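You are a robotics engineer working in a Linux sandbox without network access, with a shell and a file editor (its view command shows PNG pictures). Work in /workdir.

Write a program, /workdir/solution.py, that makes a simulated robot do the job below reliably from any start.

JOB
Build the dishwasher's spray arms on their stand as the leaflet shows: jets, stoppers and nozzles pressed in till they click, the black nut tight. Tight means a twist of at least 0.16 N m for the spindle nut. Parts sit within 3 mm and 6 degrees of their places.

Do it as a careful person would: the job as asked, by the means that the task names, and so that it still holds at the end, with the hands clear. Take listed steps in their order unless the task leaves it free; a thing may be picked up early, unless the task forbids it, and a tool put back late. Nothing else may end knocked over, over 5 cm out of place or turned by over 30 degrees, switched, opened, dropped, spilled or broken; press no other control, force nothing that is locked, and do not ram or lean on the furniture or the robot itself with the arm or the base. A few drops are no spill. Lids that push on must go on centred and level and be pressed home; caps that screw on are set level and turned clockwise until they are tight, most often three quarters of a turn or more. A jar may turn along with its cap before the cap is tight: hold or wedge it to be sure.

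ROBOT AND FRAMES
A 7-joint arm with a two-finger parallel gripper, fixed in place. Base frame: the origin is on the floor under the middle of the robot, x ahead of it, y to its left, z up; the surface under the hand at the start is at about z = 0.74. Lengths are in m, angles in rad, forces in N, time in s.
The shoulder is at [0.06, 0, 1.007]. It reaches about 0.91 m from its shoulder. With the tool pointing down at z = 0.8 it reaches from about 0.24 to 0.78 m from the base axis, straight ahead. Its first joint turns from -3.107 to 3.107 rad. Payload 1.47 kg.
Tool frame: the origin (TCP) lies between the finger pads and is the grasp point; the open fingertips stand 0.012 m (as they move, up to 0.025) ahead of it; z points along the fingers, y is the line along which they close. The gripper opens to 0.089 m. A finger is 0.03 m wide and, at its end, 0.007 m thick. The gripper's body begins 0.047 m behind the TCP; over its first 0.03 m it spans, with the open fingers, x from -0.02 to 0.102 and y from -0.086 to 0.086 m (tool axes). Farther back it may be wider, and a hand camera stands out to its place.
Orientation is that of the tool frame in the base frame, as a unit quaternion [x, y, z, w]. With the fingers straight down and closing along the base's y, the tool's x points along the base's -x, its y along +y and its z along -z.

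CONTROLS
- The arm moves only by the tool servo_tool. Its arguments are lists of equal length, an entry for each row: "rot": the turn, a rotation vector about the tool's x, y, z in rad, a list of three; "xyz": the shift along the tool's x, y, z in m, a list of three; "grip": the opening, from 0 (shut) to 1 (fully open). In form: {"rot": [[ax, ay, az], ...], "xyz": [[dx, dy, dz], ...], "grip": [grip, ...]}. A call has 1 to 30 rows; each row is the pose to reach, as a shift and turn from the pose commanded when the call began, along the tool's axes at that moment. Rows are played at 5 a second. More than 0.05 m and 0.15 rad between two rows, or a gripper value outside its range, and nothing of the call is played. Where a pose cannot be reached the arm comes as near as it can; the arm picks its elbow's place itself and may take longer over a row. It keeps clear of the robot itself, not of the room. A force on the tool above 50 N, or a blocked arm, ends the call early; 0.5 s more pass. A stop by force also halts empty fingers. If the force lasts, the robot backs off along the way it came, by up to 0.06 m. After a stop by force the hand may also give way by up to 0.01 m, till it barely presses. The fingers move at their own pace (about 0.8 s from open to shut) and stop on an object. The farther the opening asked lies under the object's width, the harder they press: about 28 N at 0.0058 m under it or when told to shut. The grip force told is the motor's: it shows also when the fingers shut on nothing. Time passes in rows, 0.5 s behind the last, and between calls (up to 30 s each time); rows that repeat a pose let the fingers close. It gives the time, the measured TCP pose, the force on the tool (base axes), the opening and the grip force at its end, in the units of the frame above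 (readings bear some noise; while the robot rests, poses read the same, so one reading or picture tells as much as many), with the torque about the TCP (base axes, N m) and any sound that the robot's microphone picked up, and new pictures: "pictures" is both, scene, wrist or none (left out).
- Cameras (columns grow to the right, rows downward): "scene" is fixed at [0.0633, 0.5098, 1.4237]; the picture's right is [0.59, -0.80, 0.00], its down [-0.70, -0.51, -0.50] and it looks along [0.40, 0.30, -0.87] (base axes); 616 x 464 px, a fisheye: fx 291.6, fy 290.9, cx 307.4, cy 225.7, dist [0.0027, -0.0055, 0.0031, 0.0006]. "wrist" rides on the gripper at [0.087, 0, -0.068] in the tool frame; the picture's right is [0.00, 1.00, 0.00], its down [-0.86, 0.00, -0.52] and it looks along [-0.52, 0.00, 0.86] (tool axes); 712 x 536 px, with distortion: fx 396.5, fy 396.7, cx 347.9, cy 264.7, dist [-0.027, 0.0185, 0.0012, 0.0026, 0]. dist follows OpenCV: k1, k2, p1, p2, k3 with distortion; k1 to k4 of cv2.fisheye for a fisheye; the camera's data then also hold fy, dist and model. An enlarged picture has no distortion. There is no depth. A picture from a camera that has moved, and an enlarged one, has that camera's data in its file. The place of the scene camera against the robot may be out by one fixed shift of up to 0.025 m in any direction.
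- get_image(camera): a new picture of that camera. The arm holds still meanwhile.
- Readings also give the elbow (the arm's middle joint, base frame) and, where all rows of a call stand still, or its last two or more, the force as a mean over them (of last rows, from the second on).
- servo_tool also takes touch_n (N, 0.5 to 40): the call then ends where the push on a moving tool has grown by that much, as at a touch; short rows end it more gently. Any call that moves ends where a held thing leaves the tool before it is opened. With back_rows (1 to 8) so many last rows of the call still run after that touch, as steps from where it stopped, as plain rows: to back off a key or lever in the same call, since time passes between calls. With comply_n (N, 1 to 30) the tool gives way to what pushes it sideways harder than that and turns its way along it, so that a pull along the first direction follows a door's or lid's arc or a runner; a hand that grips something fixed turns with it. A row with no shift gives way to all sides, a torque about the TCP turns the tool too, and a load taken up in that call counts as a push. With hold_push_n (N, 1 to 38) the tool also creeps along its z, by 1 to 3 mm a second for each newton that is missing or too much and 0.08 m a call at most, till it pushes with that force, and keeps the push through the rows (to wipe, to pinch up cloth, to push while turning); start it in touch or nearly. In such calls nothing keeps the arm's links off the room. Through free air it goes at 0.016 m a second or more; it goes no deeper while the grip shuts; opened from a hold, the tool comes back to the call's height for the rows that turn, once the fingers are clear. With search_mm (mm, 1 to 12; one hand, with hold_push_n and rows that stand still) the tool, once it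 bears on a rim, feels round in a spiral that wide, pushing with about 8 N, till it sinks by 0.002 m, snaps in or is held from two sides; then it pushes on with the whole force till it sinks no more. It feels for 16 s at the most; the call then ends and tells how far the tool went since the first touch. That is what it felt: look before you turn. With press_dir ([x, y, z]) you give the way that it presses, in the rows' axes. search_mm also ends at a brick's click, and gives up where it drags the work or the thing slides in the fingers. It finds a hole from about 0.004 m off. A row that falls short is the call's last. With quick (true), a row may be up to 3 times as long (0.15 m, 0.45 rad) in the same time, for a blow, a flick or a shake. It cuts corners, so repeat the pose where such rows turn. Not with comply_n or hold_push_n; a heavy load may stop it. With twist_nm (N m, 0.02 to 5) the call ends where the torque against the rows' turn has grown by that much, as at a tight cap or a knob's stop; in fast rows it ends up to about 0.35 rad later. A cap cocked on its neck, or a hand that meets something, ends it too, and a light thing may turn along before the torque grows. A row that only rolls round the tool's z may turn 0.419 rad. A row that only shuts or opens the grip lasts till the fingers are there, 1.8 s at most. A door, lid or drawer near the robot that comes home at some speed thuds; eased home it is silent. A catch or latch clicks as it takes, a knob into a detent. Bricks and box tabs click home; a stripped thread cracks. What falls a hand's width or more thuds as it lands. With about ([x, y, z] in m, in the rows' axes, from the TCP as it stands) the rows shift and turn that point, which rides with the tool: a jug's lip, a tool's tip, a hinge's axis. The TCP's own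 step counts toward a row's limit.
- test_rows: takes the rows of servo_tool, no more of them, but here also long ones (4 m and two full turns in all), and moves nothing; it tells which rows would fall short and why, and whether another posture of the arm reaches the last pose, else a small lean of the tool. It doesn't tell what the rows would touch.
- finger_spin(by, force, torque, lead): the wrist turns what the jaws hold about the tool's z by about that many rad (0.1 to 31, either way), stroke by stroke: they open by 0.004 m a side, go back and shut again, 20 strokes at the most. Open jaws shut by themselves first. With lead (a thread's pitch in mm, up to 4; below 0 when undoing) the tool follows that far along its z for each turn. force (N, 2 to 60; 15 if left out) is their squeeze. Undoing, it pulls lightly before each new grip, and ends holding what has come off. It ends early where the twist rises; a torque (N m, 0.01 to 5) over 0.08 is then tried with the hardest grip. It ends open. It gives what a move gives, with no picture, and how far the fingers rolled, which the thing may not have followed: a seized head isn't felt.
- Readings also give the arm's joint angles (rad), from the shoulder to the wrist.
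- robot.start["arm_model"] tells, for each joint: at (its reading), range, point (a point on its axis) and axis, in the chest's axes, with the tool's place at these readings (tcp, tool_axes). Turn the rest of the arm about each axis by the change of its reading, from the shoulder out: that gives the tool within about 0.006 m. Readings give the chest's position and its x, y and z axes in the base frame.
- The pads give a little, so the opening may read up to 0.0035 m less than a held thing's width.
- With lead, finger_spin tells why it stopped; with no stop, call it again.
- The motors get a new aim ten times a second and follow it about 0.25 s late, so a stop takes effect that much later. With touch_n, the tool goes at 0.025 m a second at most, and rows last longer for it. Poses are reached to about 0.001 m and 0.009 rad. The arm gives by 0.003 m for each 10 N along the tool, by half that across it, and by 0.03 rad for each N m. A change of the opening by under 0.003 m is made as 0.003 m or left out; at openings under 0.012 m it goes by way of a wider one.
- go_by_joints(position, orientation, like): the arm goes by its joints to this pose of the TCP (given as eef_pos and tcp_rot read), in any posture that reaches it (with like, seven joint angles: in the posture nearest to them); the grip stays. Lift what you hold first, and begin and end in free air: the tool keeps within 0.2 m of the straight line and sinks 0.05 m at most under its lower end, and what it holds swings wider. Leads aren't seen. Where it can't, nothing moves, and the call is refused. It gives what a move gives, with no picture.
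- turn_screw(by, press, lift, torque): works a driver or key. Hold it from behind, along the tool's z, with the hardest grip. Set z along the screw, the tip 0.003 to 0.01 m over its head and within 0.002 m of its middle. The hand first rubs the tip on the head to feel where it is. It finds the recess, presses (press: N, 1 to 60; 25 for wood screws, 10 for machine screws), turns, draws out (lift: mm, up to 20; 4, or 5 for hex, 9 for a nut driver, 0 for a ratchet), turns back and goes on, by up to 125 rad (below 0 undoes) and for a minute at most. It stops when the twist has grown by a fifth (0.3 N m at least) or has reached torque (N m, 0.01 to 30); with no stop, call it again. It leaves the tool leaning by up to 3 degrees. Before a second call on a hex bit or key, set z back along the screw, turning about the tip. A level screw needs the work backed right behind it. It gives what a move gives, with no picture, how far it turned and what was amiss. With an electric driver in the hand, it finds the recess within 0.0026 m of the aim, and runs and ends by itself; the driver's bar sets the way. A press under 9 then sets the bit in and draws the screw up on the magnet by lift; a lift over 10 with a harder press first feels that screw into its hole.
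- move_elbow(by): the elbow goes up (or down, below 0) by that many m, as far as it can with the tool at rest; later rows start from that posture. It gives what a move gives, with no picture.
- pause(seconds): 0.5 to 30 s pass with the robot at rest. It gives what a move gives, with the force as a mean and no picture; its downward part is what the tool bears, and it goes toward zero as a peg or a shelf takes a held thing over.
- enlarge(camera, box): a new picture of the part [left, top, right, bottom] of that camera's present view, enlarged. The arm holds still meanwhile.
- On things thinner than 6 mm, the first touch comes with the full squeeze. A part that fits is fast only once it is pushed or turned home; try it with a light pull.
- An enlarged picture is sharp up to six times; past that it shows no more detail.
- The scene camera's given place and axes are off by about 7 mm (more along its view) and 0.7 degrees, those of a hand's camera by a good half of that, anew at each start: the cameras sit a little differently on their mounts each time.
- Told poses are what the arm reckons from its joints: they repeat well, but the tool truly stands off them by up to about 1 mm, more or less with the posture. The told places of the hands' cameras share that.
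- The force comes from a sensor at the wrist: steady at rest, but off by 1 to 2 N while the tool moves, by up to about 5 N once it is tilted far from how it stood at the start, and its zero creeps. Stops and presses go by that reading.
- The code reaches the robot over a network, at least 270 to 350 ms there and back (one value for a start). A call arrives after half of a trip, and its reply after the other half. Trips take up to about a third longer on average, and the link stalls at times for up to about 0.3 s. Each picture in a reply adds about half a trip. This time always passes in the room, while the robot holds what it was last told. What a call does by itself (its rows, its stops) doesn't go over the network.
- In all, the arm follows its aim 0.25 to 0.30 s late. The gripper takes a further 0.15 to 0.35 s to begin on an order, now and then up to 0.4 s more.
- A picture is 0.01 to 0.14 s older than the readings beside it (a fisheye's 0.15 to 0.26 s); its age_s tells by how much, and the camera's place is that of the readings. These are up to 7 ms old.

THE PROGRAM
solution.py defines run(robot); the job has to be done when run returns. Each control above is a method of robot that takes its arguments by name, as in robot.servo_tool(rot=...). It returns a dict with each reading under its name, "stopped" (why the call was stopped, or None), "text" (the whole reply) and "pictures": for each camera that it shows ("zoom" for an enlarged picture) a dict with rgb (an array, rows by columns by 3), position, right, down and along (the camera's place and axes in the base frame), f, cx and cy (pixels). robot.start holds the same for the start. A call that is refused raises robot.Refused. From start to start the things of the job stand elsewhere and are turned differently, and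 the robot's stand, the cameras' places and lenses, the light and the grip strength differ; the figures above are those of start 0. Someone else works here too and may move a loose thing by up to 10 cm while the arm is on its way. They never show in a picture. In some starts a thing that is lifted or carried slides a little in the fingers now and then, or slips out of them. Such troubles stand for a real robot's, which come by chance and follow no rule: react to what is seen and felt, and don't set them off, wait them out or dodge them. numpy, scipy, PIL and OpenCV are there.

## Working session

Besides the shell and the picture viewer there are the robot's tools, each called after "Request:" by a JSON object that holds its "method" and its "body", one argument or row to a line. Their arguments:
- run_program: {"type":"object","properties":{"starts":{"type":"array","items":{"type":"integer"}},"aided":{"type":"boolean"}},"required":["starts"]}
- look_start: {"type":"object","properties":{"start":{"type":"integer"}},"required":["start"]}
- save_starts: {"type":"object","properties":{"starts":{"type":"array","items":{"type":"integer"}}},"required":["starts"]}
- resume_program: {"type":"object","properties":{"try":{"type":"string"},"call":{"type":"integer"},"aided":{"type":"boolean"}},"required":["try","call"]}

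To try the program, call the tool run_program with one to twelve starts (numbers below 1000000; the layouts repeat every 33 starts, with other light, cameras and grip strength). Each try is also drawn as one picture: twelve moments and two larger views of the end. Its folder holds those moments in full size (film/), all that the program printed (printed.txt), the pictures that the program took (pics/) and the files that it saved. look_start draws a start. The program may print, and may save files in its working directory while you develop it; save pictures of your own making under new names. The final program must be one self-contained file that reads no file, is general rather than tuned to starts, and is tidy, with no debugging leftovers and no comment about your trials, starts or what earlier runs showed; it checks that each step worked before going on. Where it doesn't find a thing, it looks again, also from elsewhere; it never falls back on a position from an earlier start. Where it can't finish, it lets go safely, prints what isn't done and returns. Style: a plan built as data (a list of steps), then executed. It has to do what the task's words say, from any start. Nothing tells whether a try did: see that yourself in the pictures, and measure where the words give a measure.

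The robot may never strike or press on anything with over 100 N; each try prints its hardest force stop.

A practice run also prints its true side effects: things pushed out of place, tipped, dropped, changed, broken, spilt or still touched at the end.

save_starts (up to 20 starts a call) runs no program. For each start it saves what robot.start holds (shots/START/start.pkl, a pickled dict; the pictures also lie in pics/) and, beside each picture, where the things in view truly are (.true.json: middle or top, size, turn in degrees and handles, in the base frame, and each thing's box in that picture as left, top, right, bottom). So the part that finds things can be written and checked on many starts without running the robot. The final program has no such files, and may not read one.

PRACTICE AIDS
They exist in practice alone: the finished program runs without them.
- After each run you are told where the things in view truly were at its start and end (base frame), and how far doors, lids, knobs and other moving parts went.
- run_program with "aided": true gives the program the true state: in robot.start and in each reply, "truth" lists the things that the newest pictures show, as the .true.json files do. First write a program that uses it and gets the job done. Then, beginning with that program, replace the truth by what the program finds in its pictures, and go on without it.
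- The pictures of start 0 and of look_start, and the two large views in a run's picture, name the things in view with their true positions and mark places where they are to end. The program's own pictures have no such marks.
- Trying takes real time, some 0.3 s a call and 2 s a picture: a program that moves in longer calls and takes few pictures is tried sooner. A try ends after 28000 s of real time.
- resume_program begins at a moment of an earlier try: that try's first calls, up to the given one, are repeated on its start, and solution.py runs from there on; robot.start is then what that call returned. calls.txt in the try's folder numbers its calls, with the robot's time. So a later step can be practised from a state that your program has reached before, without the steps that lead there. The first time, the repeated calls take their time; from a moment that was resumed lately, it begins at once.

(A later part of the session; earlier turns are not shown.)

Request:
{"method": "run_program", "body": {
  "starts": [164,165,166,167,168,169,170,171,172,173,174,175]
}}

```text
start 164: the program ran to its end; ended at 1102 s after 644 calls; force stops 0; side effects: none; picture: runs/065_start164/film.png
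truly, at the start (base frame, m): bearing ring middle [0.53, -0.049, 0.744], turned 172.0 degrees; wash arm middle [0.47, 0.361, 0.749], turned 130.0 degrees; spacer middle [0.832, 0.171, 0.753], turned 117.0 degrees; rinse arm middle [0.202, 0.277, 0.748], turned -47.0 degrees; bearing ring middle [0.414, 0.157, 0.744], turned 171.0 degrees; wash jet middle [0.286, 0.492, 0.748], turned -110.0 degrees; wash jet middle [0.225, 0.458, 0.748], turned -107.0 degrees; wash jet middle [0.306, 0.342, 0.756], turned 24.0 degrees; wash jet middle [0.164, 0.642, 0.748], turned -30.0 degrees; wash jet middle [0.212, 0.361, 0.748], turned -24.0 degrees; wash jet middle [0.055, 0.438, 0.748], turned 67.0 degrees; flush stopper middle [0.334, 0.376, 0.756], turned -2.0 degrees; flush stopper middle [0.359, 0.226, 0.748], turned 151.0 degrees; rinse nozzle middle [0.386, 0.103, 0.747], turned -55.0 degrees; rinse nozzle middle [0.452, 0.053, 0.747], turned 148.0 degrees; rinse nozzle middle [0.781, 0.11, 0.747], turned -60.0 degrees
truly, at the end (base frame, m): bearing ring middle [0.53, -0.049, 0.744], turned 172.0 degrees; wash arm middle [0.381, 0.311, 0.788], turned -45.0 degrees; spacer middle [0.381, 0.311, 0.81], turned 176.0 degrees; rinse arm middle [0.213, 0.299, 0.757], turned -48.0 degrees; wash jet middle [0.29, 0.403, 0.801], turned -179.0 degrees; wash jet middle [0.473, 0.219, 0.801], turned -87.0 degrees; wash jet middle [0.445, 0.247, 0.801], turned -110.0 degrees; wash jet middle [0.318, 0.375, 0.801], turned -175.0 degrees; wash jet middle [0.346, 0.347, 0.801], turned 179.0 degrees; wash jet middle [0.417, 0.276, 0.801], turned -88.0 degrees; flush stopper middle [0.262, 0.432, 0.801], turned -174.0 degrees; flush stopper middle [0.501, 0.19, 0.801], turned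 -95.0 degrees; rinse nozzle middle [0.386, 0.103, 0.747], turned -55.0 degrees; rinse nozzle middle [0.452, 0.053, 0.747], turned 148.0 degrees; rinse nozzle middle [0.781, 0.11, 0.747], turned -60.0 degrees; rinse nozzle middle [0.691, 0.043, 0.747], turned 34.0 degrees
put the rinse arm on the spindle: the part slipped out of the fingers
put the rinse arm on the spindle: things have been moved
put the rinse arm on the spindle: things have been moved
put the rinse arm on the spindle: things have been moved
put the rinse arm on the spindle: things have been moved
Not done: put the rinse arm on the spindle; put the bearing ring on the spindle; put the spindle nut on the spindle; tighten the nut; press a nozzle into the rinse arm at -0.062 m; press a nozzle into the rinse arm at +0.062 m; press a nozzle into the rinse arm at -0.122 m; press a nozzle into the rinse arm at +0.122 m; leave the rinse arm crosswise

start 165: the program ran to its end; ended at 1517 s after 775 calls; force stops 0; side effects: none; picture: runs/065_start165/film.png
truly, at the start (base frame, m): bearing ring middle [0.57, 0.134, 0.744], turned 30.0 degrees; wash arm middle [0.553, 0.374, 0.749], turned 138.0 degrees; spacer middle [0.778, 0.053, 0.753], turned -165.0 degrees; rinse arm middle [0.358, 0.278, 0.748], turned -39.0 degrees; bearing ring middle [0.676, -0.085, 0.744], turned -159.0 degrees; wash jet middle [0.363, 0.656, 0.749], turned 111.0 degrees; wash jet middle [0.424, 0.636, 0.748], turned 148.0 degrees; wash jet middle [0.481, 0.358, 0.748], turned 26.0 degrees; wash jet middle [0.121, 0.415, 0.748], turned 146.0 degrees; wash jet middle [0.4, 0.37, 0.756], turned -100.0 degrees; wash jet middle [0.419, 0.544, 0.748], turned 75.0 degrees; flush stopper middle [0.208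, 0.682, 0.748], turned -154.0 degrees; flush stopper middle [0.383, 0.452, 0.748], turned -178.0 degrees; rinse nozzle middle [0.721, -0.045, 0.747], turned 98.0 degrees; rinse nozzle middle [0.424, 0.099, 0.747], turned -21.0 degrees; rinse nozzle middle [0.73, 0.212, 0.747], turned -33.0 degrees
truly, at the end (base frame, m): wash arm middle [0.452, 0.311, 0.788], turned -45.0 degrees; spacer middle [0.452, 0.311, 0.81], turned -130.0 degrees; rinse arm middle [0.452, 0.311, 0.831], turned -135.0 degrees; bearing ring middle [0.452, 0.311, 0.843], turned -111.0 degrees; wash jet middle [0.544, 0.219, 0.801], turned 157.0 degrees; wash jet middle [0.36, 0.403, 0.801], turned -164.0 degrees; wash jet middle [0.516, 0.247, 0.801], turned -146.0 degrees; wash jet middle [0.388, 0.374, 0.801], turned -169.0 degrees; wash jet middle [0.417, 0.346, 0.801], turned 151.0 degrees; wash jet middle [0.488, 0.276, 0.801], turned -100.0 degrees; flush stopper middle [0.572, 0.191, 0.801], turned -108.0 degrees; flush stopper middle [0.332, 0.431, 0.801], turned -169.0 degrees; rinse nozzle middle [0.538, 0.397, 0.842], turned 134.0 degrees; rinse nozzle middle [0.408, 0.267, 0.843], turned 135.0 degrees; rinse nozzle middle [0.496, 0.355, 0.843], turned 129.0 degrees; rinse nozzle middle [0.366, 0.225, 0.842], turned 136.0 degrees
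The spray arms are built.

start 166: the program ran to its end; ended at 1781 s after 935 calls; force stops 0; side effects: none; picture: runs/065_start166/film.png
truly, at the start (base frame, m): bearing ring middle [0.459, -0.397, 0.744], turned 88.0 degrees; wash arm middle [0.702, 0.05, 0.749], turned -86.0 degrees; spacer middle [0.642, -0.271, 0.753], turned 99.0 degrees; rinse arm middle [0.478, 0.034, 0.748], turned -88.0 degrees; bearing ring middle [0.527, -0.16, 0.744], turned 145.0 degrees; wash jet middle [0.53, 0.043, 0.748], turned 160.0 degrees; wash jet middle [0.618, 0.068, 0.756], turned -38.0 degrees; wash jet middle [0.532, 0.216, 0.748], turned 49.0 degrees; wash jet middle [0.837, 0.24, 0.748], turned -29.0 degrees; wash jet middle [0.558, 0.406, 0.748], turned 13.0 degrees; wash jet middle [0.813, 0.311, 0.748], turned -32.0 degrees; flush stopper middle [0.646, 0.395, 0.748], turned 162.0 degrees; flush stopper middle [0.443, 0.375, 0.748], turned 3.0 degrees; rinse nozzle middle [0.622, -0.004, 0.755], turned -47.0 degrees; rinse nozzle middle [0.538, -0.227, 0.747], turned -158.0 degrees; rinse nozzle middle [0.668, -0.386, 0.747], turned -38.0 degrees
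truly, at the end (base frame, m): bearing ring middle [0.589, 0.0, 0.843], turned 134.0 degrees; wash arm middle [0.59, 0.0, 0.788], turned 90.0 degrees; spacer middle [0.59, 0.0, 0.81], turned 125.0 degrees; rinse arm middle [0.59, 0.0, 0.831], turned 180.0 degrees; wash jet middle [0.59, -0.09, 0.801], turned -163.0 degrees; wash jet middle [0.59, 0.05, 0.801], turned 162.0 degrees; wash jet middle [0.59, -0.05, 0.801], turned -162.0 degrees; wash jet middle [0.59, 0.13, 0.801], turned -179.0 degrees; wash jet middle [0.59, 0.09, 0.801], turned 150.0 degrees; wash jet middle [0.59, -0.13, 0.801], turned -140.0 degrees; flush stopper middle [0.589, -0.17, 0.801], turned -148.0 degrees; flush stopper middle [0.59, 0.17, 0.801], turned -180.0 degrees; rinse nozzle middle [0.527, 0.0, 0.842], turned 81.0 degrees; rinse nozzle middle [0.467, 0.001, 0.843], turned 123.0 degrees; rinse nozzle middle [0.711, -0.001, 0.842], turned 128.0 degrees; rinse nozzle middle [0.651, -0.001, 0.842], turned 82.0 degrees
press a jet into the wash arm at +0.090 m: the part slipped out of the fingers
press a nozzle into the rinse arm at +0.122 m: the fingers missed the nozzle
The spray arms are built.

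start 167: the program ran to its end; ended at 1932 s after 1004 calls; force stops 0; side effects: none; picture: runs/065_start167/film.png
truly, at the start (base frame, m): bearing ring middle [0.657, 0.22, 0.744], turned -59.0 degrees; wash arm middle [0.394, 0.445, 0.749], turned -46.0 degrees; spacer middle [0.401, 0.224, 0.753], turned -81.0 degrees; rinse arm middle [0.227, 0.303, 0.748], turned -44.0 degrees; bearing ring middle [0.716, 0.319, 0.744], turned -98.0 degrees; wash jet middle [0.269, 0.651, 0.748], turned -65.0 degrees; wash jet middle [0.242, 0.619, 0.748], turned 151.0 degrees; wash jet middle [0.349, 0.449, 0.748], turned -151.0 degrees; wash jet middle [0.209, 0.552, 0.752], turned 59.0 degrees; wash jet middle [0.15, 0.738, 0.748], turned 88.0 degrees; flush stopper middle [0.039, 0.46, 0.748], turned 23.0 degrees; flush stopper middle [0.243, 0.406, 0.756], turned 146.0 degrees; rinse nozzle middle [0.381, 0.305, 0.755], turned -130.0 degrees; rinse nozzle middle [0.198, 0.263, 0.747], turned -63.0 degrees; rinse nozzle middle [0.329, 0.165, 0.747], turned -67.0 degrees; spindle nut middle [0.571, 0.012, 0.75], turned 62.0 degrees
truly, at the end (base frame, m): wash arm middle [0.311, 0.382, 0.788], turned 135.0 degrees; spacer middle [0.311, 0.382, 0.81], turned -77.0 degrees; rinse arm middle [0.311, 0.382, 0.831], turned -135.0 degrees; wash jet middle [0.219, 0.474, 0.801], turned -153.0 degrees; wash jet middle [0.374, 0.318, 0.801], turned -104.0 degrees; wash jet middle [0.275, 0.417, 0.801], turned 86.0 degrees; wash jet middle [0.247, 0.446, 0.801], turned -91.0 degrees; wash jet middle [0.402, 0.29, 0.801], turned -119.0 degrees; wash jet middle [0.346, 0.347, 0.801], turned -169.0 degrees; flush stopper middle [0.431, 0.261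, 0.801], turned -89.0 degrees; flush stopper middle [0.191, 0.502, 0.801], turned -101.0 degrees; rinse nozzle middle [0.354, 0.426, 0.842], turned -57.0 degrees; rinse nozzle middle [0.225, 0.295, 0.842], turned -47.0 degrees; rinse nozzle middle [0.396, 0.469, 0.842], turned 149.0 degrees; rinse nozzle middle [0.268, 0.338, 0.843], turned -48.0 degrees; spindle nut middle [0.311, 0.382, 0.859], turned 126.0 degrees
clear the stand: the fingers missed the nozzle
put the bearing ring on the spindle: the part slipped out of the fingers
put the bearing ring on the spindle: the part slipped out of the fingers
put the rinse arm on the spindle: the part slipped out of the fingers
press a nozzle into the rinse arm at +0.122 m: the part slipped out of the fingers
The spray arms are built.

start 168: the program ran to its end; ended at 1514 s after 776 calls; force stops 0; side effects: none; picture: runs/065_start168/film.png
truly, at the start (base frame, m): bearing ring middle [0.622, 0.317, 0.744], turned -79.0 degrees; wash arm middle [0.326, 0.52, 0.749], turned -52.0 degrees; spacer middle [0.609, 0.432, 0.753], turned 161.0 degrees; rinse arm middle [0.199, 0.336, 0.748], turned -43.0 degrees; bearing ring middle [0.584, 0.217, 0.744], turned 9.0 degrees; wash jet middle [0.134, 0.468, 0.749], turned -164.0 degrees; wash jet middle [-0.004, 0.517, 0.749], turned 13.0 degrees; wash jet middle [-0.007, 0.487, 0.749], turned -85.0 degrees; wash jet middle [0.338, 0.626, 0.748], turned 86.0 degrees; wash jet middle [0.256, 0.696, 0.748], turned -143.0 degrees; wash jet middle [0.245, 0.495, 0.756], turned -106.0 degrees; flush stopper middle [-0.087, 0.664, 0.748], turned 80.0 degrees; flush stopper middle [0.039, 0.559, 0.748], turned 67.0 degrees; rinse nozzle middle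 [0.433, 0.071, 0.747], turned -148.0 degrees; rinse nozzle middle [0.153, 0.291, 0.747], turned -142.0 degrees; rinse nozzle middle [0.032, 0.454, 0.747], turned 80.0 degrees
truly, at the end (base frame, m): wash arm middle [0.24, 0.452, 0.788], turned -45.0 degrees; spacer middle [0.24, 0.453, 0.81], turned -127.0 degrees; rinse arm middle [0.24, 0.452, 0.831], turned -134.0 degrees; bearing ring middle [0.24, 0.452, 0.843], turned 54.0 degrees; wash jet middle [0.205, 0.488, 0.801], turned -98.0 degrees; wash jet middle [0.304, 0.389, 0.801], turned 31.0 degrees; wash jet middle [0.148, 0.544, 0.801], turned -39.0 degrees; wash jet middle [0.176, 0.516, 0.801], turned -136.0 degrees; wash jet middle [0.332, 0.36, 0.801], turned 39.0 degrees; wash jet middle [0.275, 0.417, 0.801], turned 132.0 degrees; flush stopper middle [0.36, 0.332, 0.801], turned 21.0 degrees; flush stopper middle [0.12, 0.573, 0.801], turned -135.0 degrees; rinse nozzle middle [0.325, 0.539, 0.842], turned -40.0 degrees; rinse nozzle middle [0.197, 0.408, 0.843], turned -48.0 degrees; rinse nozzle middle [0.283, 0.497, 0.843], turned -45.0 degrees; rinse nozzle middle [0.155, 0.365, 0.843], turned -52.0 degrees
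put the wash arm on the spindle: the part slipped out of the fingers
The spray arms are built.

start 169: the program ran to its end; ended at 1873 s after 946 calls; force stops 0; side effects: none; picture: runs/065_start169/film.png
truly, at the start (base frame, m): bearing ring middle [0.441, -0.02, 0.744], turned 90.0 degrees; wash arm middle [0.553, 0.325, 0.749], turned -55.0 degrees; spacer middle [0.803, 0.016, 0.753], turned 150.0 degrees; rinse arm middle [0.328, 0.15, 0.748], turned 134.0 degrees; bearing ring middle [0.803, 0.233, 0.744], turned -20.0 degrees; wash jet middle [0.185, 0.338, 0.748], turned 91.0 degrees; wash jet middle [0.234, 0.363, 0.749], turned 173.0 degrees; wash jet middle [0.127, 0.607, 0.748], turned 139.0 degrees; wash jet middle [0.311, 0.261, 0.748], turned -23.0 degrees; wash jet middle [0.029, 0.447, 0.748], turned -9.0 degrees; wash jet middle [0.381, 0.482, 0.748], turned 108.0 degrees; flush stopper middle [0.271, 0.681, 0.748], turned -122.0 degrees; flush stopper middle [0.344, 0.459, 0.748], turned 104.0 degrees; rinse nozzle middle [0.738, 0.108, 0.747], turned 100.0 degrees; rinse nozzle middle [0.57, -0.092, 0.747], turned 6.0 degrees; rinse nozzle middle [0.677, 0.116, 0.747], turned -7.0 degrees
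truly, at the end (base frame, m): wash arm middle [0.417, 0.275, 0.788], turned 135.0 degrees; spacer middle [0.417, 0.276, 0.81], turned 173.0 degrees; rinse arm middle [0.417, 0.276, 0.831], turned 44.0 degrees; bearing ring middle [0.417, 0.275, 0.843], turned -5.0 degrees; wash jet middle [0.481, 0.212, 0.801], turned -113.0 degrees; wash jet middle [0.452, 0.24, 0.801], turned -60.0 degrees; wash jet middle [0.509, 0.183, 0.801], turned -103.0 degrees; wash jet middle [0.382, 0.311, 0.801], turned 87.0 degrees; wash jet middle [0.325, 0.367, 0.801], turned 177.0 degrees; wash jet middle [0.353, 0.339, 0.801], turned 178.0 degrees; flush stopper middle [0.537, 0.155, 0.801], turned 141.0 degrees; flush stopper middle [0.297, 0.396, 0.801], turned 157.0 degrees; rinse nozzle middle [0.461, 0.319, 0.843], turned 132.0 degrees; rinse nozzle middle [0.329, 0.191, 0.842], turned 136.0 degrees; rinse nozzle middle [0.372, 0.232, 0.843], turned 136.0 degrees; rinse nozzle middle [0.505, 0.36, 0.842], turned -35.0 degrees
press a jet into the wash arm at +0.130 m: the part slipped out of the fingers
press a stopper into the wash arm at +0.170 m: the part slipped out of the fingers
put the spacer on the spindle: the part slipped out of the fingers
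press a nozzle into the rinse arm at +0.122 m: the part slipped out of the fingers
The spray arms are built.

start 170: the program ran to its end; ended at 1527 s after 763 calls; force stops 0; side effects: none; picture: runs/065_start170/film.png
truly, at the start (base frame, m): bearing ring middle [0.446, 0.12, 0.744], turned 123.0 degrees; wash arm middle [0.483, 0.377, 0.749], turned -65.0 degrees; spacer middle [0.74, 0.238, 0.753], turned -176.0 degrees; rinse arm middle [0.295, 0.182, 0.748], turned -50.0 degrees; bearing ring middle [0.653, 0.219, 0.744], turned -69.0 degrees; wash jet middle [0.263, 0.647, 0.748], turned 83.0 degrees; wash jet middle [0.265, 0.459, 0.756], turned 65.0 degrees; wash jet middle [0.145, 0.646, 0.749], turned -155.0 degrees; wash jet middle [0.296, 0.314, 0.748], turned 38.0 degrees; wash jet middle [0.086, 0.578, 0.748], turned 154.0 degrees; wash jet middle [0.162, 0.361, 0.748], turned 136.0 degrees; flush stopper middle [0.34, 0.57, 0.748], turned 117.0 degrees; flush stopper middle [0.316, 0.376, 0.756], turned -175.0 degrees; rinse nozzle middle [0.407, 0.154, 0.747], turned -73.0 degrees; rinse nozzle middle [0.417, 0.205, 0.747], turned -5.0 degrees; rinse nozzle middle [0.365, 0.214, 0.747], turned -100.0 degrees
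truly, at the end (base frame, m): wash arm middle [0.381, 0.311, 0.788], turned 135.0 degrees; spacer middle [0.382, 0.311, 0.81], turned -150.0 degrees; rinse arm middle [0.381, 0.311, 0.831], turned -135.0 degrees; bearing ring middle [0.381, 0.311, 0.843], turned -45.0 degrees; wash jet middle [0.445, 0.247, 0.801], turned -95.0 degrees; wash jet middle [0.318, 0.374, 0.801], turned 154.0 degrees; wash jet middle [0.473, 0.219, 0.801], turned -131.0 degrees; wash jet middle [0.346, 0.346, 0.801], turned 179.0 degrees; wash jet middle [0.289, 0.403, 0.801], turned -171.0 degrees; wash jet middle [0.417, 0.276, 0.801], turned -88.0 degrees; flush stopper middle [0.502, 0.191, 0.801], turned -106.0 degrees; flush stopper middle [0.261, 0.431, 0.801], turned 156.0 degrees; rinse nozzle middle [0.425, 0.355, 0.842], turned -46.0 degrees; rinse nozzle middle [0.467, 0.398, 0.842], turned 61.0 degrees; rinse nozzle middle [0.338, 0.267, 0.842], turned 141.0 degrees; rinse nozzle middle [0.296, 0.224, 0.843], turned -45.0 degrees
The spray arms are built.

start 171: the program ran to its end; ended at 1699 s after 884 calls; force stops 0; side effects: none; picture: runs/065_start171/film.png
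truly, at the start (base frame, m): bearing ring middle [0.587, -0.103, 0.744], turned 122.0 degrees; wash arm middle [0.485, 0.331, 0.749], turned -46.0 degrees; spacer middle [0.733, 0.174, 0.753], turned 142.0 degrees; rinse arm middle [0.323, 0.147, 0.748], turned -49.0 degrees; bearing ring middle [0.814, 0.023, 0.744], turned -150.0 degrees; wash jet middle [0.342, 0.604, 0.749], turned -108.0 degrees; wash jet middle [0.295, 0.276, 0.748], turned 161.0 degrees; wash jet middle [0.385, 0.326, 0.756], turned 45.0 degrees; wash jet middle [0.054, 0.455, 0.748], turned 17.0 degrees; wash jet middle [0.214, 0.34, 0.748], turned 9.0 degrees; wash jet middle [0.537, 0.404, 0.748], turned 102.0 degrees; flush stopper middle [0.439, 0.49, 0.748], turned -54.0 degrees; flush stopper middle [0.179, 0.369, 0.748], turned 13.0 degrees; rinse nozzle middle [0.784, 0.187, 0.747], turned 11.0 degrees; rinse nozzle middle [0.477, 0.12, 0.747], turned -174.0 degrees; rinse nozzle middle [0.628, 0.274, 0.747], turned 130.0 degrees
truly, at the end (base frame, m): wash arm middle [0.417, 0.275, 0.788], turned 135.0 degrees; rinse arm middle [0.417, 0.275, 0.831], turned -135.0 degrees; wash jet middle [0.509, 0.183, 0.801], turned -81.0 degrees; wash jet middle [0.382, 0.311, 0.801], turned -98.0 degrees; wash jet middle [0.452, 0.24, 0.801], turned -111.0 degrees; wash jet middle [0.325, 0.368, 0.801], turned 174.0 degrees; wash jet middle [0.481, 0.212, 0.801], turned -101.0 degrees; wash jet middle [0.354, 0.339, 0.801], turned 172.0 degrees; flush stopper middle [0.297, 0.396, 0.801], turned -175.0 degrees; flush stopper middle [0.537, 0.155, 0.801], turned -122.0 degrees; rinse nozzle middle [0.503, 0.361, 0.843], turned -75.0 degrees; rinse nozzle middle [0.373, 0.232, 0.842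], turned 135.0 degrees; rinse nozzle middle [0.461, 0.319, 0.843], turned 134.0 degrees; rinse nozzle middle [0.331, 0.189, 0.842], turned 139.0 degrees; spindle nut middle [0.417, 0.276, 0.859], turned 19.0 degrees; jet board middle [0.212, 0.495, 0.747], turned -45.0 degrees
put the spindle nut on the spindle: the spindle nut isn't where it was
press a nozzle into the rinse arm at +0.122 m: the part slipped out of the fingers
press a nozzle into the rinse arm at +0.122 m: the part slipped out of the fingers
The spray arms are built.

start 172: the program ran to its end; ended at 1589 s after 819 calls; force stops 0; side effects: none; picture: runs/065_start172/film.png
truly, at the start (base frame, m): bearing ring middle [0.477, 0.04, 0.744], turned 48.0 degrees; wash arm middle [0.455, 0.342, 0.749], turned 140.0 degrees; spacer middle [0.516, 0.1, 0.753], turned 38.0 degrees; rinse arm middle [0.331, 0.183, 0.748], turned -42.0 degrees; bearing ring middle [0.355, 0.248, 0.744], turned 81.0 degrees; wash jet middle [0.412, 0.562, 0.748], turned 124.0 degrees; wash jet middle [0.184, 0.301, 0.748], turned -92.0 degrees; wash jet middle [0.295, 0.325, 0.748], turned -163.0 degrees; wash jet middle [0.118, 0.401, 0.748], turned 98.0 degrees; wash jet middle [0.231, 0.338, 0.748], turned -18.0 degrees; wash jet middle [0.068, 0.414, 0.748], turned 22.0 degrees; flush stopper middle [0.159, 0.355, 0.748], turned 119.0 degrees; flush stopper middle [0.215, 0.381, 0.748], turned -152.0 degrees; rinse nozzle middle [0.428, 0.203, 0.747], turned -116.0 degrees; rinse nozzle middle [0.65, 0.165, 0.747], turned 141.0 degrees; rinse nozzle middle [0.689, -0.088, 0.747], turned 47.0 degrees
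truly, at the end (base frame, m): bearing ring middle [0.417, 0.275, 0.843], turned 80.0 degrees; wash arm middle [0.417, 0.275, 0.788], turned -45.0 degrees; spacer middle [0.417, 0.275, 0.81], turned 45.0 degrees; rinse arm middle [0.417, 0.276, 0.831], turned -134.0 degrees; wash jet middle [0.509, 0.184, 0.801], turned -82.0 degrees; wash jet middle [0.453, 0.24, 0.801], turned -105.0 degrees; wash jet middle [0.325, 0.367, 0.801], turned 145.0 degrees; wash jet middle [0.353, 0.339, 0.801], turned 171.0 degrees; wash jet middle [0.382, 0.311, 0.801], turned 91.0 degrees; wash jet middle [0.481, 0.212, 0.801], turned -102.0 degrees; flush stopper middle [0.538, 0.156, 0.801], turned -121.0 degrees; flush stopper middle [0.297, 0.395, 0.801], turned -171.0 degrees; rinse nozzle middle [0.374, 0.231, 0.843], turned 77.0 degrees; rinse nozzle middle [0.46, 0.32, 0.843], turned 139.0 degrees; rinse nozzle middle [0.502, 0.363, 0.842], turned 137.0 degrees; rinse nozzle middle [0.332, 0.188, 0.842], turned 135.0 degrees
put the bearing ring on the spindle: the fingers missed the bearing ring
The spray arms are built.

start 173: the program ran to its end; ended at 1749 s after 888 calls; force stops 0; side effects: none; picture: runs/065_start173/film.png
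truly, at the start (base frame, m): bearing ring middle [0.741, 0.29, 0.744], turned 1.0 degrees; wash arm middle [0.529, 0.553, 0.749], turned -43.0 degrees; spacer middle [0.832, 0.203, 0.753], turned 97.0 degrees; rinse arm middle [0.338, 0.331, 0.748], turned -44.0 degrees; bearing ring middle [0.587, 0.021, 0.744], turned -91.0 degrees; wash jet middle [0.093, 0.543, 0.748], turned 162.0 degrees; wash jet middle [0.454, 0.526, 0.748], turned 22.0 degrees; wash jet middle [0.45, 0.428, 0.756], turned -115.0 degrees; flush stopper middle [0.137, 0.501, 0.748], turned 145.0 degrees; flush stopper middle [0.372, 0.618, 0.748], turned -120.0 degrees; rinse nozzle middle [0.516, 0.187, 0.747], turned -91.0 degrees; rinse nozzle middle [0.54, 0.099, 0.747], turned -127.0 degrees; rinse nozzle middle [0.541, 0.405, 0.747], turned 120.0 degrees; rinse nozzle middle [0.596, 0.402, 0.747], turned 152.0 degrees; spindle nut middle [0.699, -0.003, 0.75], turned 35.0 degrees; nozzle board middle [0.626, 0.131, 0.747], turned -45.0 degrees
truly, at the end (base frame, m): bearing ring middle [0.452, 0.381, 0.843], turned 23.0 degrees; wash arm middle [0.452, 0.382, 0.788], turned -45.0 degrees; spacer middle [0.453, 0.382, 0.81], turned 126.0 degrees; rinse arm middle [0.452, 0.382, 0.831], turned -134.0 degrees; wash jet middle [0.544, 0.29, 0.801], turned 175.0 degrees; wash jet middle [0.388, 0.445, 0.801], turned -146.0 degrees; wash jet middle [0.36, 0.473, 0.801], turned -164.0 degrees; wash jet middle [0.516, 0.318, 0.801], turned -132.0 degrees; wash jet middle [0.488, 0.346, 0.801], turned -116.0 degrees; wash jet middle [0.417, 0.417, 0.801], turned -139.0 degrees; flush stopper middle [0.332, 0.502, 0.801], turned -136.0 degrees; flush stopper middle [0.572, 0.262, 0.801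], turned -163.0 degrees; rinse nozzle middle [0.409, 0.337, 0.843], turned -42.0 degrees; rinse nozzle middle [0.495, 0.426, 0.842], turned 136.0 degrees; rinse nozzle middle [0.367, 0.294, 0.842], turned 147.0 degrees; rinse nozzle middle [0.537, 0.469, 0.842], turned 131.0 degrees
The spray arms are built.

start 174: the program ran to its end; ended at 1757 s after 921 calls; force stops 0; side effects: none; picture: runs/065_start174/film.png
truly, at the start (base frame, m): bearing ring middle [0.784, 0.03, 0.744], turned 107.0 degrees; wash arm middle [0.525, 0.375, 0.749], turned 135.0 degrees; spacer middle [0.843, 0.149, 0.753], turned -140.0 degrees; rinse arm middle [0.342, 0.215, 0.748], turned 124.0 degrees; bearing ring middle [0.486, 0.099, 0.744], turned -101.0 degrees; wash jet middle [0.243, 0.448, 0.748], turned 45.0 degrees; wash jet middle [0.194, 0.261, 0.748], turned -134.0 degrees; wash jet middle [0.301, 0.506, 0.748], turned 158.0 degrees; wash jet middle [0.225, 0.221, 0.748], turned 177.0 degrees; wash jet middle [0.416, 0.409, 0.748], turned -116.0 degrees; wash jet middle [0.221, 0.578, 0.748], turned -135.0 degrees; flush stopper middle [0.22, 0.381, 0.748], turned -101.0 degrees; flush stopper middle [0.354, 0.319, 0.756], turned 180.0 degrees; rinse nozzle middle [0.476, 0.239, 0.755], turned 136.0 degrees; rinse nozzle middle [0.653, 0.122, 0.747], turned -147.0 degrees; rinse nozzle middle [0.605, 0.13, 0.747], turned 110.0 degrees
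truly, at the end (base frame, m): bearing ring middle [0.417, 0.275, 0.843], turned 146.0 degrees; wash arm middle [0.417, 0.276, 0.788], turned -45.0 degrees; spacer middle [0.417, 0.276, 0.81], turned -105.0 degrees; rinse arm middle [0.417, 0.276, 0.831], turned 46.0 degrees; wash jet middle [0.509, 0.184, 0.801], turned -100.0 degrees; wash jet middle [0.353, 0.339, 0.801], turned 99.0 degrees; wash jet middle [0.481, 0.213, 0.801], turned -100.0 degrees; wash jet middle [0.453, 0.241, 0.801], turned -84.0 degrees; wash jet middle [0.382, 0.311, 0.801], turned 98.0 degrees; wash jet middle [0.325, 0.368, 0.801], turned -172.0 degrees; flush stopper middle [0.296, 0.396, 0.801], turned -175.0 degrees; flush stopper middle [0.538, 0.156, 0.801], turned -150.0 degrees; rinse nozzle middle [0.502, 0.362, 0.842], turned -12.0 degrees; rinse nozzle middle [0.331, 0.189, 0.843], turned 132.0 degrees; rinse nozzle middle [0.46, 0.32, 0.842], turned 131.0 degrees; rinse nozzle middle [0.374, 0.232, 0.843], turned 139.0 degrees
press a jet into the wash arm at -0.090 m: the fingers missed the jet
put the rinse arm on the spindle: the part slipped out of the fingers
press a nozzle into the rinse arm at -0.062 m: the part slipped out of the fingers
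The spray arms are built.

start 175: the program ran to its end; ended at 1798 s after 939 calls; force stops 0; side effects: none; picture: runs/065_start175/film.png
truly, at the start (base frame, m): bearing ring middle [0.703, -0.153, 0.744], turned -133.0 degrees; wash arm middle [0.554, 0.313, 0.749], turned -46.0 degrees; spacer middle [0.766, 0.007, 0.753], turned -151.0 degrees; rinse arm middle [0.415, 0.126, 0.748], turned -50.0 degrees; bearing ring middle [0.835, 0.008, 0.744], turned -45.0 degrees; wash jet middle [0.302, 0.446, 0.758], turned 62.0 degrees; wash jet middle [0.5, 0.194, 0.756], turned 172.0 degrees; wash jet middle [0.44, 0.519, 0.748], turned -109.0 degrees; wash jet middle [0.418, 0.567, 0.748], turned -121.0 degrees; wash jet middle [0.412, 0.305, 0.756], turned -57.0 degrees; flush stopper middle [0.138, 0.352, 0.748], turned -23.0 degrees; flush stopper middle [0.386, 0.204, 0.749], turned 23.0 degrees; rinse nozzle middle [0.451, -0.018, 0.747], turned 86.0 degrees; spindle nut middle [0.757, 0.164, 0.75], turned 178.0 degrees; nozzle board middle [0.626, -0.01, 0.747], turned -45.0 degrees
truly, at the end (base frame, m): wash arm middle [0.452, 0.24, 0.788], turned 135.0 degrees; spacer middle [0.452, 0.241, 0.81], turned -120.0 degrees; rinse arm middle [0.452, 0.24, 0.831], turned -135.0 degrees; bearing ring middle [0.452, 0.24, 0.843], turned -15.0 degrees; wash jet middle [0.516, 0.177, 0.801], turned -104.0 degrees; wash jet middle [0.488, 0.205, 0.801], turned -106.0 degrees; wash jet middle [0.36, 0.332, 0.801], turned 110.0 degrees; wash jet middle [0.389, 0.304, 0.801], turned 91.0 degrees; wash jet middle [0.544, 0.148, 0.801], turned -134.0 degrees; wash jet middle [0.417, 0.275, 0.801], turned 61.0 degrees; flush stopper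 middle [0.332, 0.36, 0.801], turned 176.0 degrees; flush stopper middle [0.573, 0.12, 0.801], turned 88.0 degrees; rinse nozzle middle [0.496, 0.284, 0.842], turned 168.0 degrees; rinse nozzle middle [0.539, 0.326, 0.843], turned 142.0 degrees; rinse nozzle middle [0.366, 0.154, 0.843], turned 107.0 degrees; rinse nozzle middle [0.408, 0.197, 0.842], turned 136.0 degrees
press a jet into the wash arm at -0.050 m: the jet isn't where it was
The spray arms are built.
```

```bash
cd /workdir/runs/065_start164; sed -n '/STEP put the rinse/,$p' log.txt | cut -c1-190 | head -60; cat /workdir/dev/rv.py; grep -n "def shows_gone" -B2 -A22 /workdir/src/c_find.py; grep -n "def locate" -A45 /workdir/src/c_find.py
```

```text
550 STEP put the rinse arm on the spindle 613s
555   rim 6.6 [198.4 277.8  16. ] [ 2.9 -2.   0. ]
555   refit rinse arm [198.4 277.8   8. ] [ 2.9 -2.   0. ] 0.0 []
556  grip rinse arm [201.3 275.7   8. ] [-0.67  0.74  0.  ] rank 0 lean 0.0 roll 0.0 shift -0.035 op 0.03 w 20.0
557     mv [177.5 301.4  26.3] d [-0.2 -0.2 -0.3] F [0.2 0.1 0. ] T [-0.05 -0.07  0.02] o 30.4 
558     mv [177.4 301.3  26.3] d [-0.3 -0.3 -0.3] F [0.3 0.3 0.3] T [-0.08 -0.05  0.01] o 20.0 
559     mv [177.7 301.5  87.3] d [ 0.  -0.1  0.7] F [ 0.3  0.2 -0.1] T [-0.08 -0.04  0.01] o 17.9 
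560    servo_tool None stopped in row 1: the held thing left the tool; the commanded pose is 
560 MISHAP the part slipped out of the fingers [180.3 304.6  89.4]
572  survey ['jet board', 'rinse arm', 'nozzle board'] True 0 {'jet': 0, 'stopper': 0, 'nozzle': 4, 'spacer': 0, 'bearing ring': 1, 'spindle nut': 1}
575     mv [380.9 309.  120.8] d [-0.3  0.2  0.2] F [ 0.  -0.1 -0.4] T [-0.01 -0.03  0.01] o 23.9 
576   nutrise -3.8
576   SEATED False
579 MISHAP things have been moved [197.3 266.9 257.2]
590  survey ['jet board', 'rinse arm', 'nozzle board'] True 0 {'jet': 0, 'stopper': 0, 'nozzle': 4, 'spacer': 0, 'bearing ring': 1, 'spindle nut': 1}
593     mv [380.9 309.1 120.6] d [-0.3  0.3  0. ] F [0.2 0.2 0.1] T [-0.07 -0.03  0.01] o 23.9 
594   nutrise -4.0
594   SEATED False
597 MISHAP things have been moved [197.  267.1 256.8]
608  survey ['jet board', 'rinse arm', 'nozzle board'] True 0 {'jet': 0, 'stopper': 0, 'nozzle': 4, 'spacer': 0, 'bearing ring': 1, 'spindle nut': 1}
611     mv [381.  309.1 121. ] d [-0.2  0.3  0.4] F [-0.3  0.4 -0.1] T [ 0.   -0.07  0.  ] o 23.9 
612   nutrise -3.6
612   SEATED False
615 MISHAP things have been moved [197.3 267.3 257.2]
626  survey ['jet board', 'rinse arm', 'nozzle board'] True 0 {'jet': 0, 'stopper': 0, 'nozzle': 4, 'spacer': 0, 'bearing ring': 1, 'spindle nut': 1}
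629     mv [381.1 309.  121.1] d [-0.1  0.2  0.5] F [ 0.2 -0.3  0.3] T [ 0.01 -0.06  0.01] o 23.9 
630   nutrise -3.5
630   SEATED False
633 MISHAP things have been moved [196.5 267.2 257.1]
644  survey ['jet board', 'rinse arm', 'nozzle board'] True 0 {'jet': 0, 'stopper': 0, 'nozzle': 4, 'spacer': 0, 'bearing ring': 1, 'spindle nut': 1}
644 STEP let go 722s
644 END 722s cpu 46 {'go_by_joints': 112, 'get_image': 62, 'enlarge': 58, 'servo_tool': 436}
from S import *
import glob
def run_views(tag):
    d=glob.glob(f'/workdir/runs/{tag}*')[0]
    V,mount,tint_=pickle.load(open(d+'/views.pkl','rb')); o=Optics(mount,tint_); out={}
    for n,p,op in V:
        p['rgb']=np.ascontiguousarray(cv2.imdecode(p['rgb'],1)[...,::-1]); out[n]=View(p,o,op)
    return out
def sheet(ims,f='/tmp/m.png',w=440,cols=3):
    ims=[cv2.resize(np.ascontiguousarray(i[...,::-1]),(w,w*3//4),interpolation=cv2.INTER_AREA) for i in ims]
    while len(ims)%cols: ims.append(0*ims[0])
    cv2.imwrite(f,np.vstack([np.hstack(ims[i:i+cols]) for i in range(0,len(ims),cols)]))
if __name__=='__main__':
    V=run_views(sys.argv[1]); ns=[min(V,key=lambda k:abs(k-int(a))) for a in sys.argv[2:]]; print(ns)
    sheet([V[n].rgb for n in ns],w=440 if len(ns)>2 else 660,cols=min(3,len(ns)))
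65-        self.patch.fill(self.signs, shape, 0)
66-
67:    def shows_gone(self, slab):
68-        """Whether much bare table shows where the slab should be."""
69-        points, weights = self.stencil(slab.kind)
70-        inside = points[weights > 0] @ np.array([slab.axis, slab.across]) + slab.centre
71-        return np.mean(self.patch.read(self.signs, inside) < -0.5) > 0.2
72-
73-
74-def climb(score, start, steps):
75-    """The local maximum of a score."""
76-    start, steps = np.array(start), np.array(steps)
77-    simplex = np.vstack([np.zeros(len(start)), np.eye(len(start))])
78-    best = minimize(lambda x: -score(start + x * steps), simplex[0], method="Nelder-Mead",
79-                    options={"initial_simplex": simplex, "xatol": 0.03, "fatol": 1.0})
80-    return start + best.x * steps, -best.fun
81-
82-
83-def disc(radius):
84-    size = 2 * int(round(radius)) + 1
85-    return cv2.getStructuringElement(cv2.MORPH_ELLIPSE, (size, size))
86-
87-
88-def corners(slab, margin=0.0, extra_height=0.0):
89-    x, y, z = np.array([slab.kind.length, slab.kind.width, slab.kind.height]) / 2
44:    def locate(self, kind):
45-        """The best place for a slab on the chart, and its score."""
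46-        points, weights = self.stencil(kind)
47-        cell, best = self.patch.cell, (-1.0,)
48-        half = int(np.hypot(*points.T).max() / cell) + 1
49-        padded = cv2.copyMakeBorder(self.signs, half, half, half, half, cv2.BORDER_CONSTANT)
50-        for angle in np.arange(0, 2 * np.pi if kind is LEAFLET else np.pi, 0.07):
51-            cells = np.round(points @ turn(angle * UP)[:2, :2].T / cell).astype(int) + half
52-            template = np.zeros((2 * half + 1, 2 * half + 1), np.float32)
53-            np.add.at(template, (cells[:, 1], cells[:, 0]), weights)
54-            _, score, _, (i, j) = cv2.minMaxLoc(cv2.matchTemplate(padded, template, cv2.TM_CCORR))
55-            if score > best[0]:
56-                best = (score, *self.patch.points[j, i, :2], angle)
57-        return self.refine(Thing(kind, at_height(best[1:3], kind.height / 2), level(best[3])))
58-
59-    def refine(self, thing):
60-        x, score = climb(lambda x: self.score(thing.kind, *x),
61-                         [*thing.centre[:2], bearing(thing.axis)], [0.003, 0.003, 0.03])
62-        return Thing(thing.kind, at_height(x, thing.centre[2]), level(x[2])), score
63-
64-    def erase(self, shape):
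65-        self.patch.fill(self.signs, shape, 0)
66-
67-    def shows_gone(self, slab):
68-        """Whether much bare table shows where the slab should be."""
69-        points, weights = self.stencil(slab.kind)
70-        inside = points[weights > 0] @ np.array([slab.axis, slab.across]) + slab.centre
71-        return np.mean(self.patch.read(self.signs, inside) < -0.5) > 0.2
72-
73-
74-def climb(score, start, steps):
75-    """The local maximum of a score."""
76-    start, steps = np.array(start), np.array(steps)
77-    simplex = np.vstack([np.zeros(len(start)), np.eye(len(start))])
78-    best = minimize(lambda x: -score(start + x * steps), simplex[0], method="Nelder-Mead",
79-                    options={"initial_simplex": simplex, "xatol": 0.03, "fatol": 1.0})
80-    return start + best.x * steps, -best.fun
81-
82-
83-def disc(radius):
84-    size = 2 * int(round(radius)) + 1
85-    return cv2.getStructuringElement(cv2.MORPH_ELLIPSE, (size, size))
86-
87-
88-def corners(slab, margin=0.0, extra_height=0.0):
89-    x, y, z = np.array([slab.kind.length, slab.kind.width, slab.kind.height]) / 2
```

View /workdir/runs/065_start164/film.png

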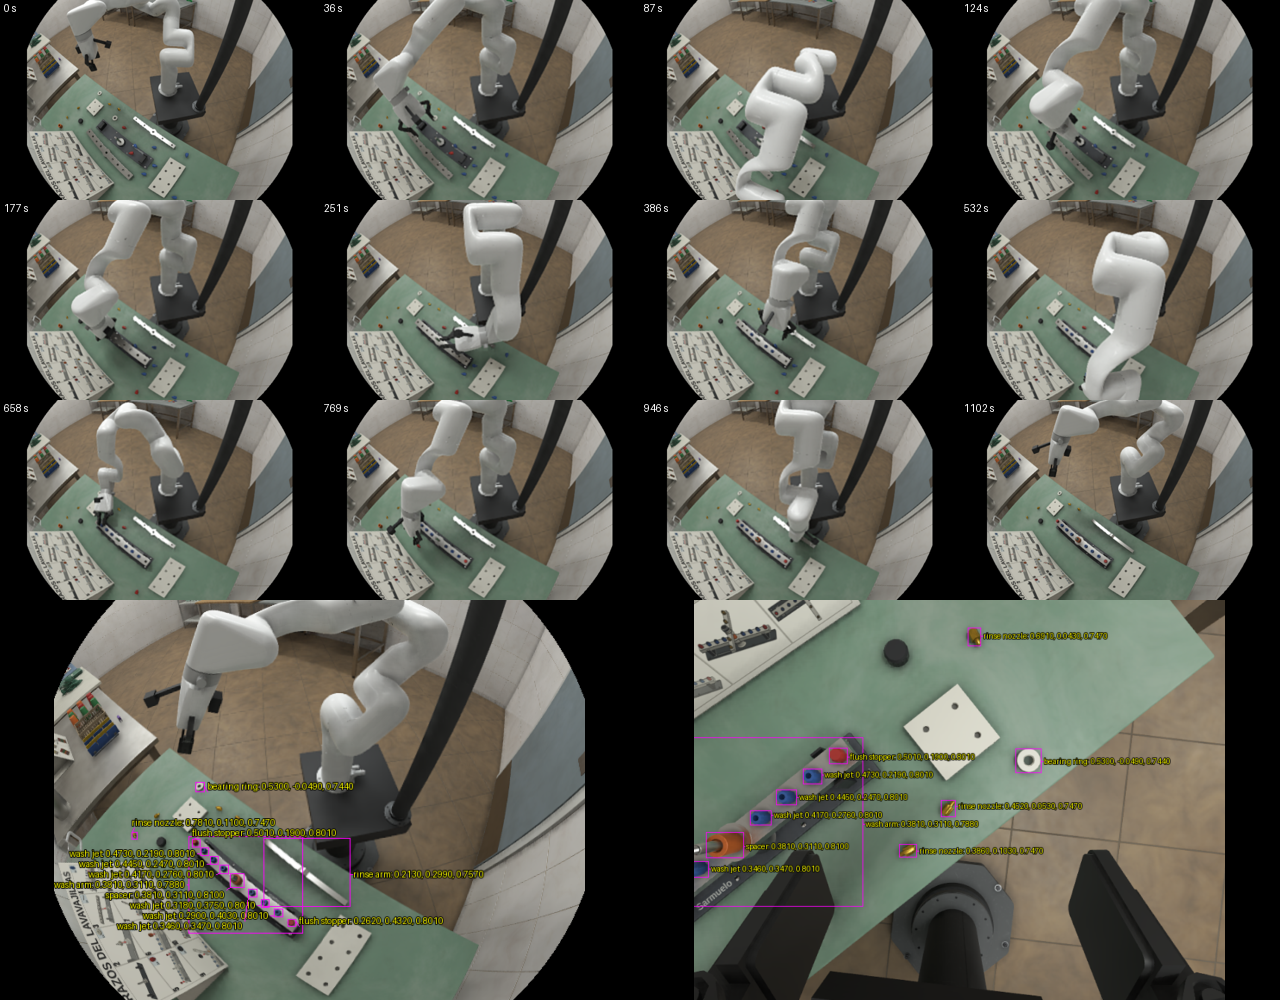

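```bash
cd /workdir/dev; export OMP_NUM_THREADS=1; python3 rv.py 065_start164 553 579 564 566 568 570; sed -n 1,44p ../src/c_find.py; sed -n 88,215p ../src/c_find.py
```

```text
[552, 579, 564, 566, 568, 570]


# ---------------------------------------------------------------------------------------------
# Finding things on the table
# ---------------------------------------------------------------------------------------------


class Chart:
    """Several views laid together on the table: +1 where a thing is, -1 on the bare table."""

    def __init__(self, views, centre, half, hidden=(), cell=0.003):
        self.patch = Patch(at_height(centre, 0.01), half, cell)
        self.signs = self.patch.blank().astype(np.float32)
        self.bare = self.signs > 0
        nearest = np.full(self.signs.shape, np.inf)
        for view in views:
            overlay = Overlay(view, self.patch.centre, half, cell)
            solid, shown = not_table(overlay.tints), overlay.shown(hidden)
            slant = np.linalg.norm(self.patch.points - view.place, axis=2) / view.place[2]
            better = shown & (slant < nearest)
            self.signs[better], nearest[better] = 2 * solid[better] - 1, slant[better]
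            self.bare |= shown & (solid < 0.3)
        self.table = self.patch.blank()
        side = int(0.025 / cell)
        wide = cv2.erode(self.bare.astype(np.uint8), np.ones((side, side), np.uint8), borderValue=0)
        if wide.any():
            cv2.fillConvexPoly(self.table, cv2.convexHull(cv2.findNonZero(wide)), 1)
            self.table = cv2.dilate(self.table, np.ones((side, side), np.uint8))
        self.signs *= self.table

    @staticmethod
    def stencil(kind):
        """Points on a slab and round it, with weights that score 1 for a perfect match."""
        band, (x, y) = 0.012, (kind.length / 2, kind.width / 2)
        points = grid(span(-x - band, x + band, 0.002), span(-y - band, y + band, 0.001))
        inside = (np.abs(points) < [x, y]).all(1) | (np.hypot(*points.T) < kind.hub)
        around = ~inside & ((points[:, 1] < y) | (kind is not LEAFLET))
        return points, 0.5 * inside / inside.sum() - 0.5 * around / around.sum()

    def score(self, kind, x, y, angle):
        points, weights = self.stencil(kind)
        return weights @ self.patch.read(self.signs, points @ turn(angle * UP)[:2, :2].T + [x, y])

    def locate(self, kind):
def corners(slab, margin=0.0, extra_height=0.0):
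    x, y, z = np.array([slab.kind.length, slab.kind.width, slab.kind.height]) / 2
    local = grid([-x - margin, x + margin], [-y - margin, y + margin], [-z, z + extra_height])
    return slab.centre + local @ np.array([slab.axis, slab.across, UP])


def covers(slab, point, margin=0.0):
    offset = point - slab.centre
    return (abs(offset @ slab.axis) < slab.kind.length / 2 + margin
            and abs(offset @ slab.across) < slab.kind.width / 2 + margin)


def shells(kind, centre, axis):
    """The convex pieces of a turned part, each as points on its rims."""
    spokes, foot = circle(axis, 16), centre - axis * kind.length / 2
    if kind.stem:
        pieces = [[(0.0, 0.65 * kind.stem), (0.002, kind.stem), (kind.stem_length, kind.stem)],
                  [(kind.stem_length, 0.96 * kind.radius), (kind.length - 0.004, 0.96 * kind.radius),
                   (kind.length, kind.face)]]
    else:
        chamfer = kind.radius - kind.face
        pieces = [[(0.0, kind.radius), (kind.length - chamfer, kind.radius), (kind.length, kind.face)]]
    return [np.concatenate([foot + h * axis + r * spokes for h, r in piece]) for piece in pieces]


def resting(kind, place, axis, support):
    """A part at rest on its support; a peg with its head up has its stem in a hole."""
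    height = kind.length / 2 - kind.stem_length * (axis[2] > 0) if abs(axis[2]) > 0.7 else 0.96 * kind.radius
    return Thing(kind, at_height(place, support + height), axis)


def resting_axes(kind, support):
    """The ways in which a part may rest; only the boards have holes for a peg's stem."""
    lying = [level(angle) for angle in np.arange(0, 2 * np.pi, np.pi / 12)]
    if kind.stem:
        return [UP if support == JET_BOARD.height else -UP] + lying
    return [UP] + lying * (kind is SPACER)


def share_shown(view, part, hidden):
    patch = Overlay(view, part.centre, 0.06, 0.001)
    points = np.concatenate(shells(part.kind, part.centre, part.axis))
    return patch.read(np.float32(patch.shown(hidden)), view.cast(points, part.centre[2])).mean()


def fit_part(view, kind, near, support, hidden, axes=None):
    """The pose of a small part about `near`, from its outline.  Returns it with a score up to 1."""
    cell = max(0.0003, 0.8 * view.pixel_size(near))
    patch = Overlay(view, at_height(near, support + 0.008), kind.length + kind.radius + 0.014, cell)
    shown = patch.shown(hidden)
    signs = (2 * likeness(patch.tints, kind.colour) - 1) * shown
    band = disc((0.0012 if kind.colour in HUES else 0.006) / cell)

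    def weights(part):
        body, top = patch.blank(), part.centre + part.axis * kind.length / 2
        for shell in shells(kind, part.centre, part.axis):
            patch.fill(body, view.cast(shell, patch.centre[2]), 1)
        around = cv2.dilate(body, band) - body
        if kind is NUT:         # its sides mirror the table
            body = patch.fill(patch.blank(), view.cast(top + 0.0155 * circle(UP), patch.centre[2]), 1)
        elif kind.bore and not part.lying:
            patch.fill(body, view.cast(top + kind.bore * circle(UP), patch.centre[2]), 0)
        return (body - np.float32(0.7) * around) / np.float32(body.sum() + 0.7 * around.sum() + 1)

    def match(part):
        weight = weights(part)
        return np.sum(weight * signs) / max(np.abs(weight[shown]).sum(), 0.7)

    trials, reach = [], int(0.008 / cell)
    for axis in axes or resting_axes(kind, support):
        template = weights(resting(kind, near, axis, support))[reach:-reach, reach:-reach]
        _, score, _, at = cv2.minMaxLoc(cv2.matchTemplate(signs, template, cv2.TM_CCORR))
        trials.append((score, near[:2] + (np.array(at) - reach) * cell, axis))
    fits = []
    for _, place, axis in trials[:1] + sorted(trials[1:], key=lambda trial: -trial[0])[:3]:
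        def part(x):
            return resting(kind, x, turn(x[2] * UP) @ axis, support)

        x, score = climb(lambda x: match(part(x)), [*place, 0.0], [0.001, 0.001, 0.12])
        fits.append((replace(part(x), seen_from=np.linalg.norm(view.place - near)), score))
    return max(fits, key=lambda fit: fit[1] + 0.06 * fit[0].axis[2])


def spot_parts(overlay, kind, hidden, table, identify):
    """The small parts of a kind in a wide view; `identify` turns a rough place into a part or None."""
    radius = kind.radius / overlay.cell

    def share(image, kernel):
        return cv2.filter2D(image, -1, np.float32(kernel) / kernel.sum())

    mask = likeness(overlay.tints, kind.colour) * overlay.shown(hidden)
    allowed = table & cv2.erode(np.uint8(overlay.shown()), disc(1.5 * radius))
    if kind.colour not in HUES:
        allowed &= share(mask, disc(2 * radius)) < 0.38
    for _ in range(12):
        _, most, _, (i, j) = cv2.minMaxLoc(share(mask, disc(0.9 * radius)) * allowed)
        if most < 0.45:
            return
        cv2.circle(allowed, (i, j), int(radius), 0, -1)
        part = identify(overlay.points[j, i])
        if part is not None:
            for shell in shells(kind, part.centre, part.axis):
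                overlay.fill(mask, overlay.view.cast(shell, overlay.centre[2]), 0)
            yield part


def measure_stand(view, stand):
    """The stand's direction from the long edges of its plate."""
    local = grid(span(-0.185, 0.185, 0.005), [-PLATE.width / 2, PLATE.width / 2], [PLATE.height / 2])

    def outline(x):
        axis = turn(x[1] * UP) @ stand.axis
        points = stand.centre + x[0] * stand.across + local @ np.array([axis, np.cross(UP, axis), UP])
        return points, np.tile(axis, (len(points), 1))

    x, _ = fit_outline([view], outline, [0.004, 0.03], (6, 3), 0.3)
    return Thing(PLATE, stand.centre + x[0] * stand.across, turn(x[1] * UP) @ stand.axis)


def find_rim(view, near, radius, reach, cell=0.0002, least_score=0.35):
    """A level circle at the height of `near` and within reach of it, or None."""
    steps = span(-reach, reach, 1.5 * cell)
    score, centre, _ = best_rim(view, near + grid(steps, steps, [0.0]), [UP], radius, cell)
    if score < least_score:
        return None
    return fit_rim([view], centre, UP, radius, 0.002 * np.eye(3)[:2])[0]
```

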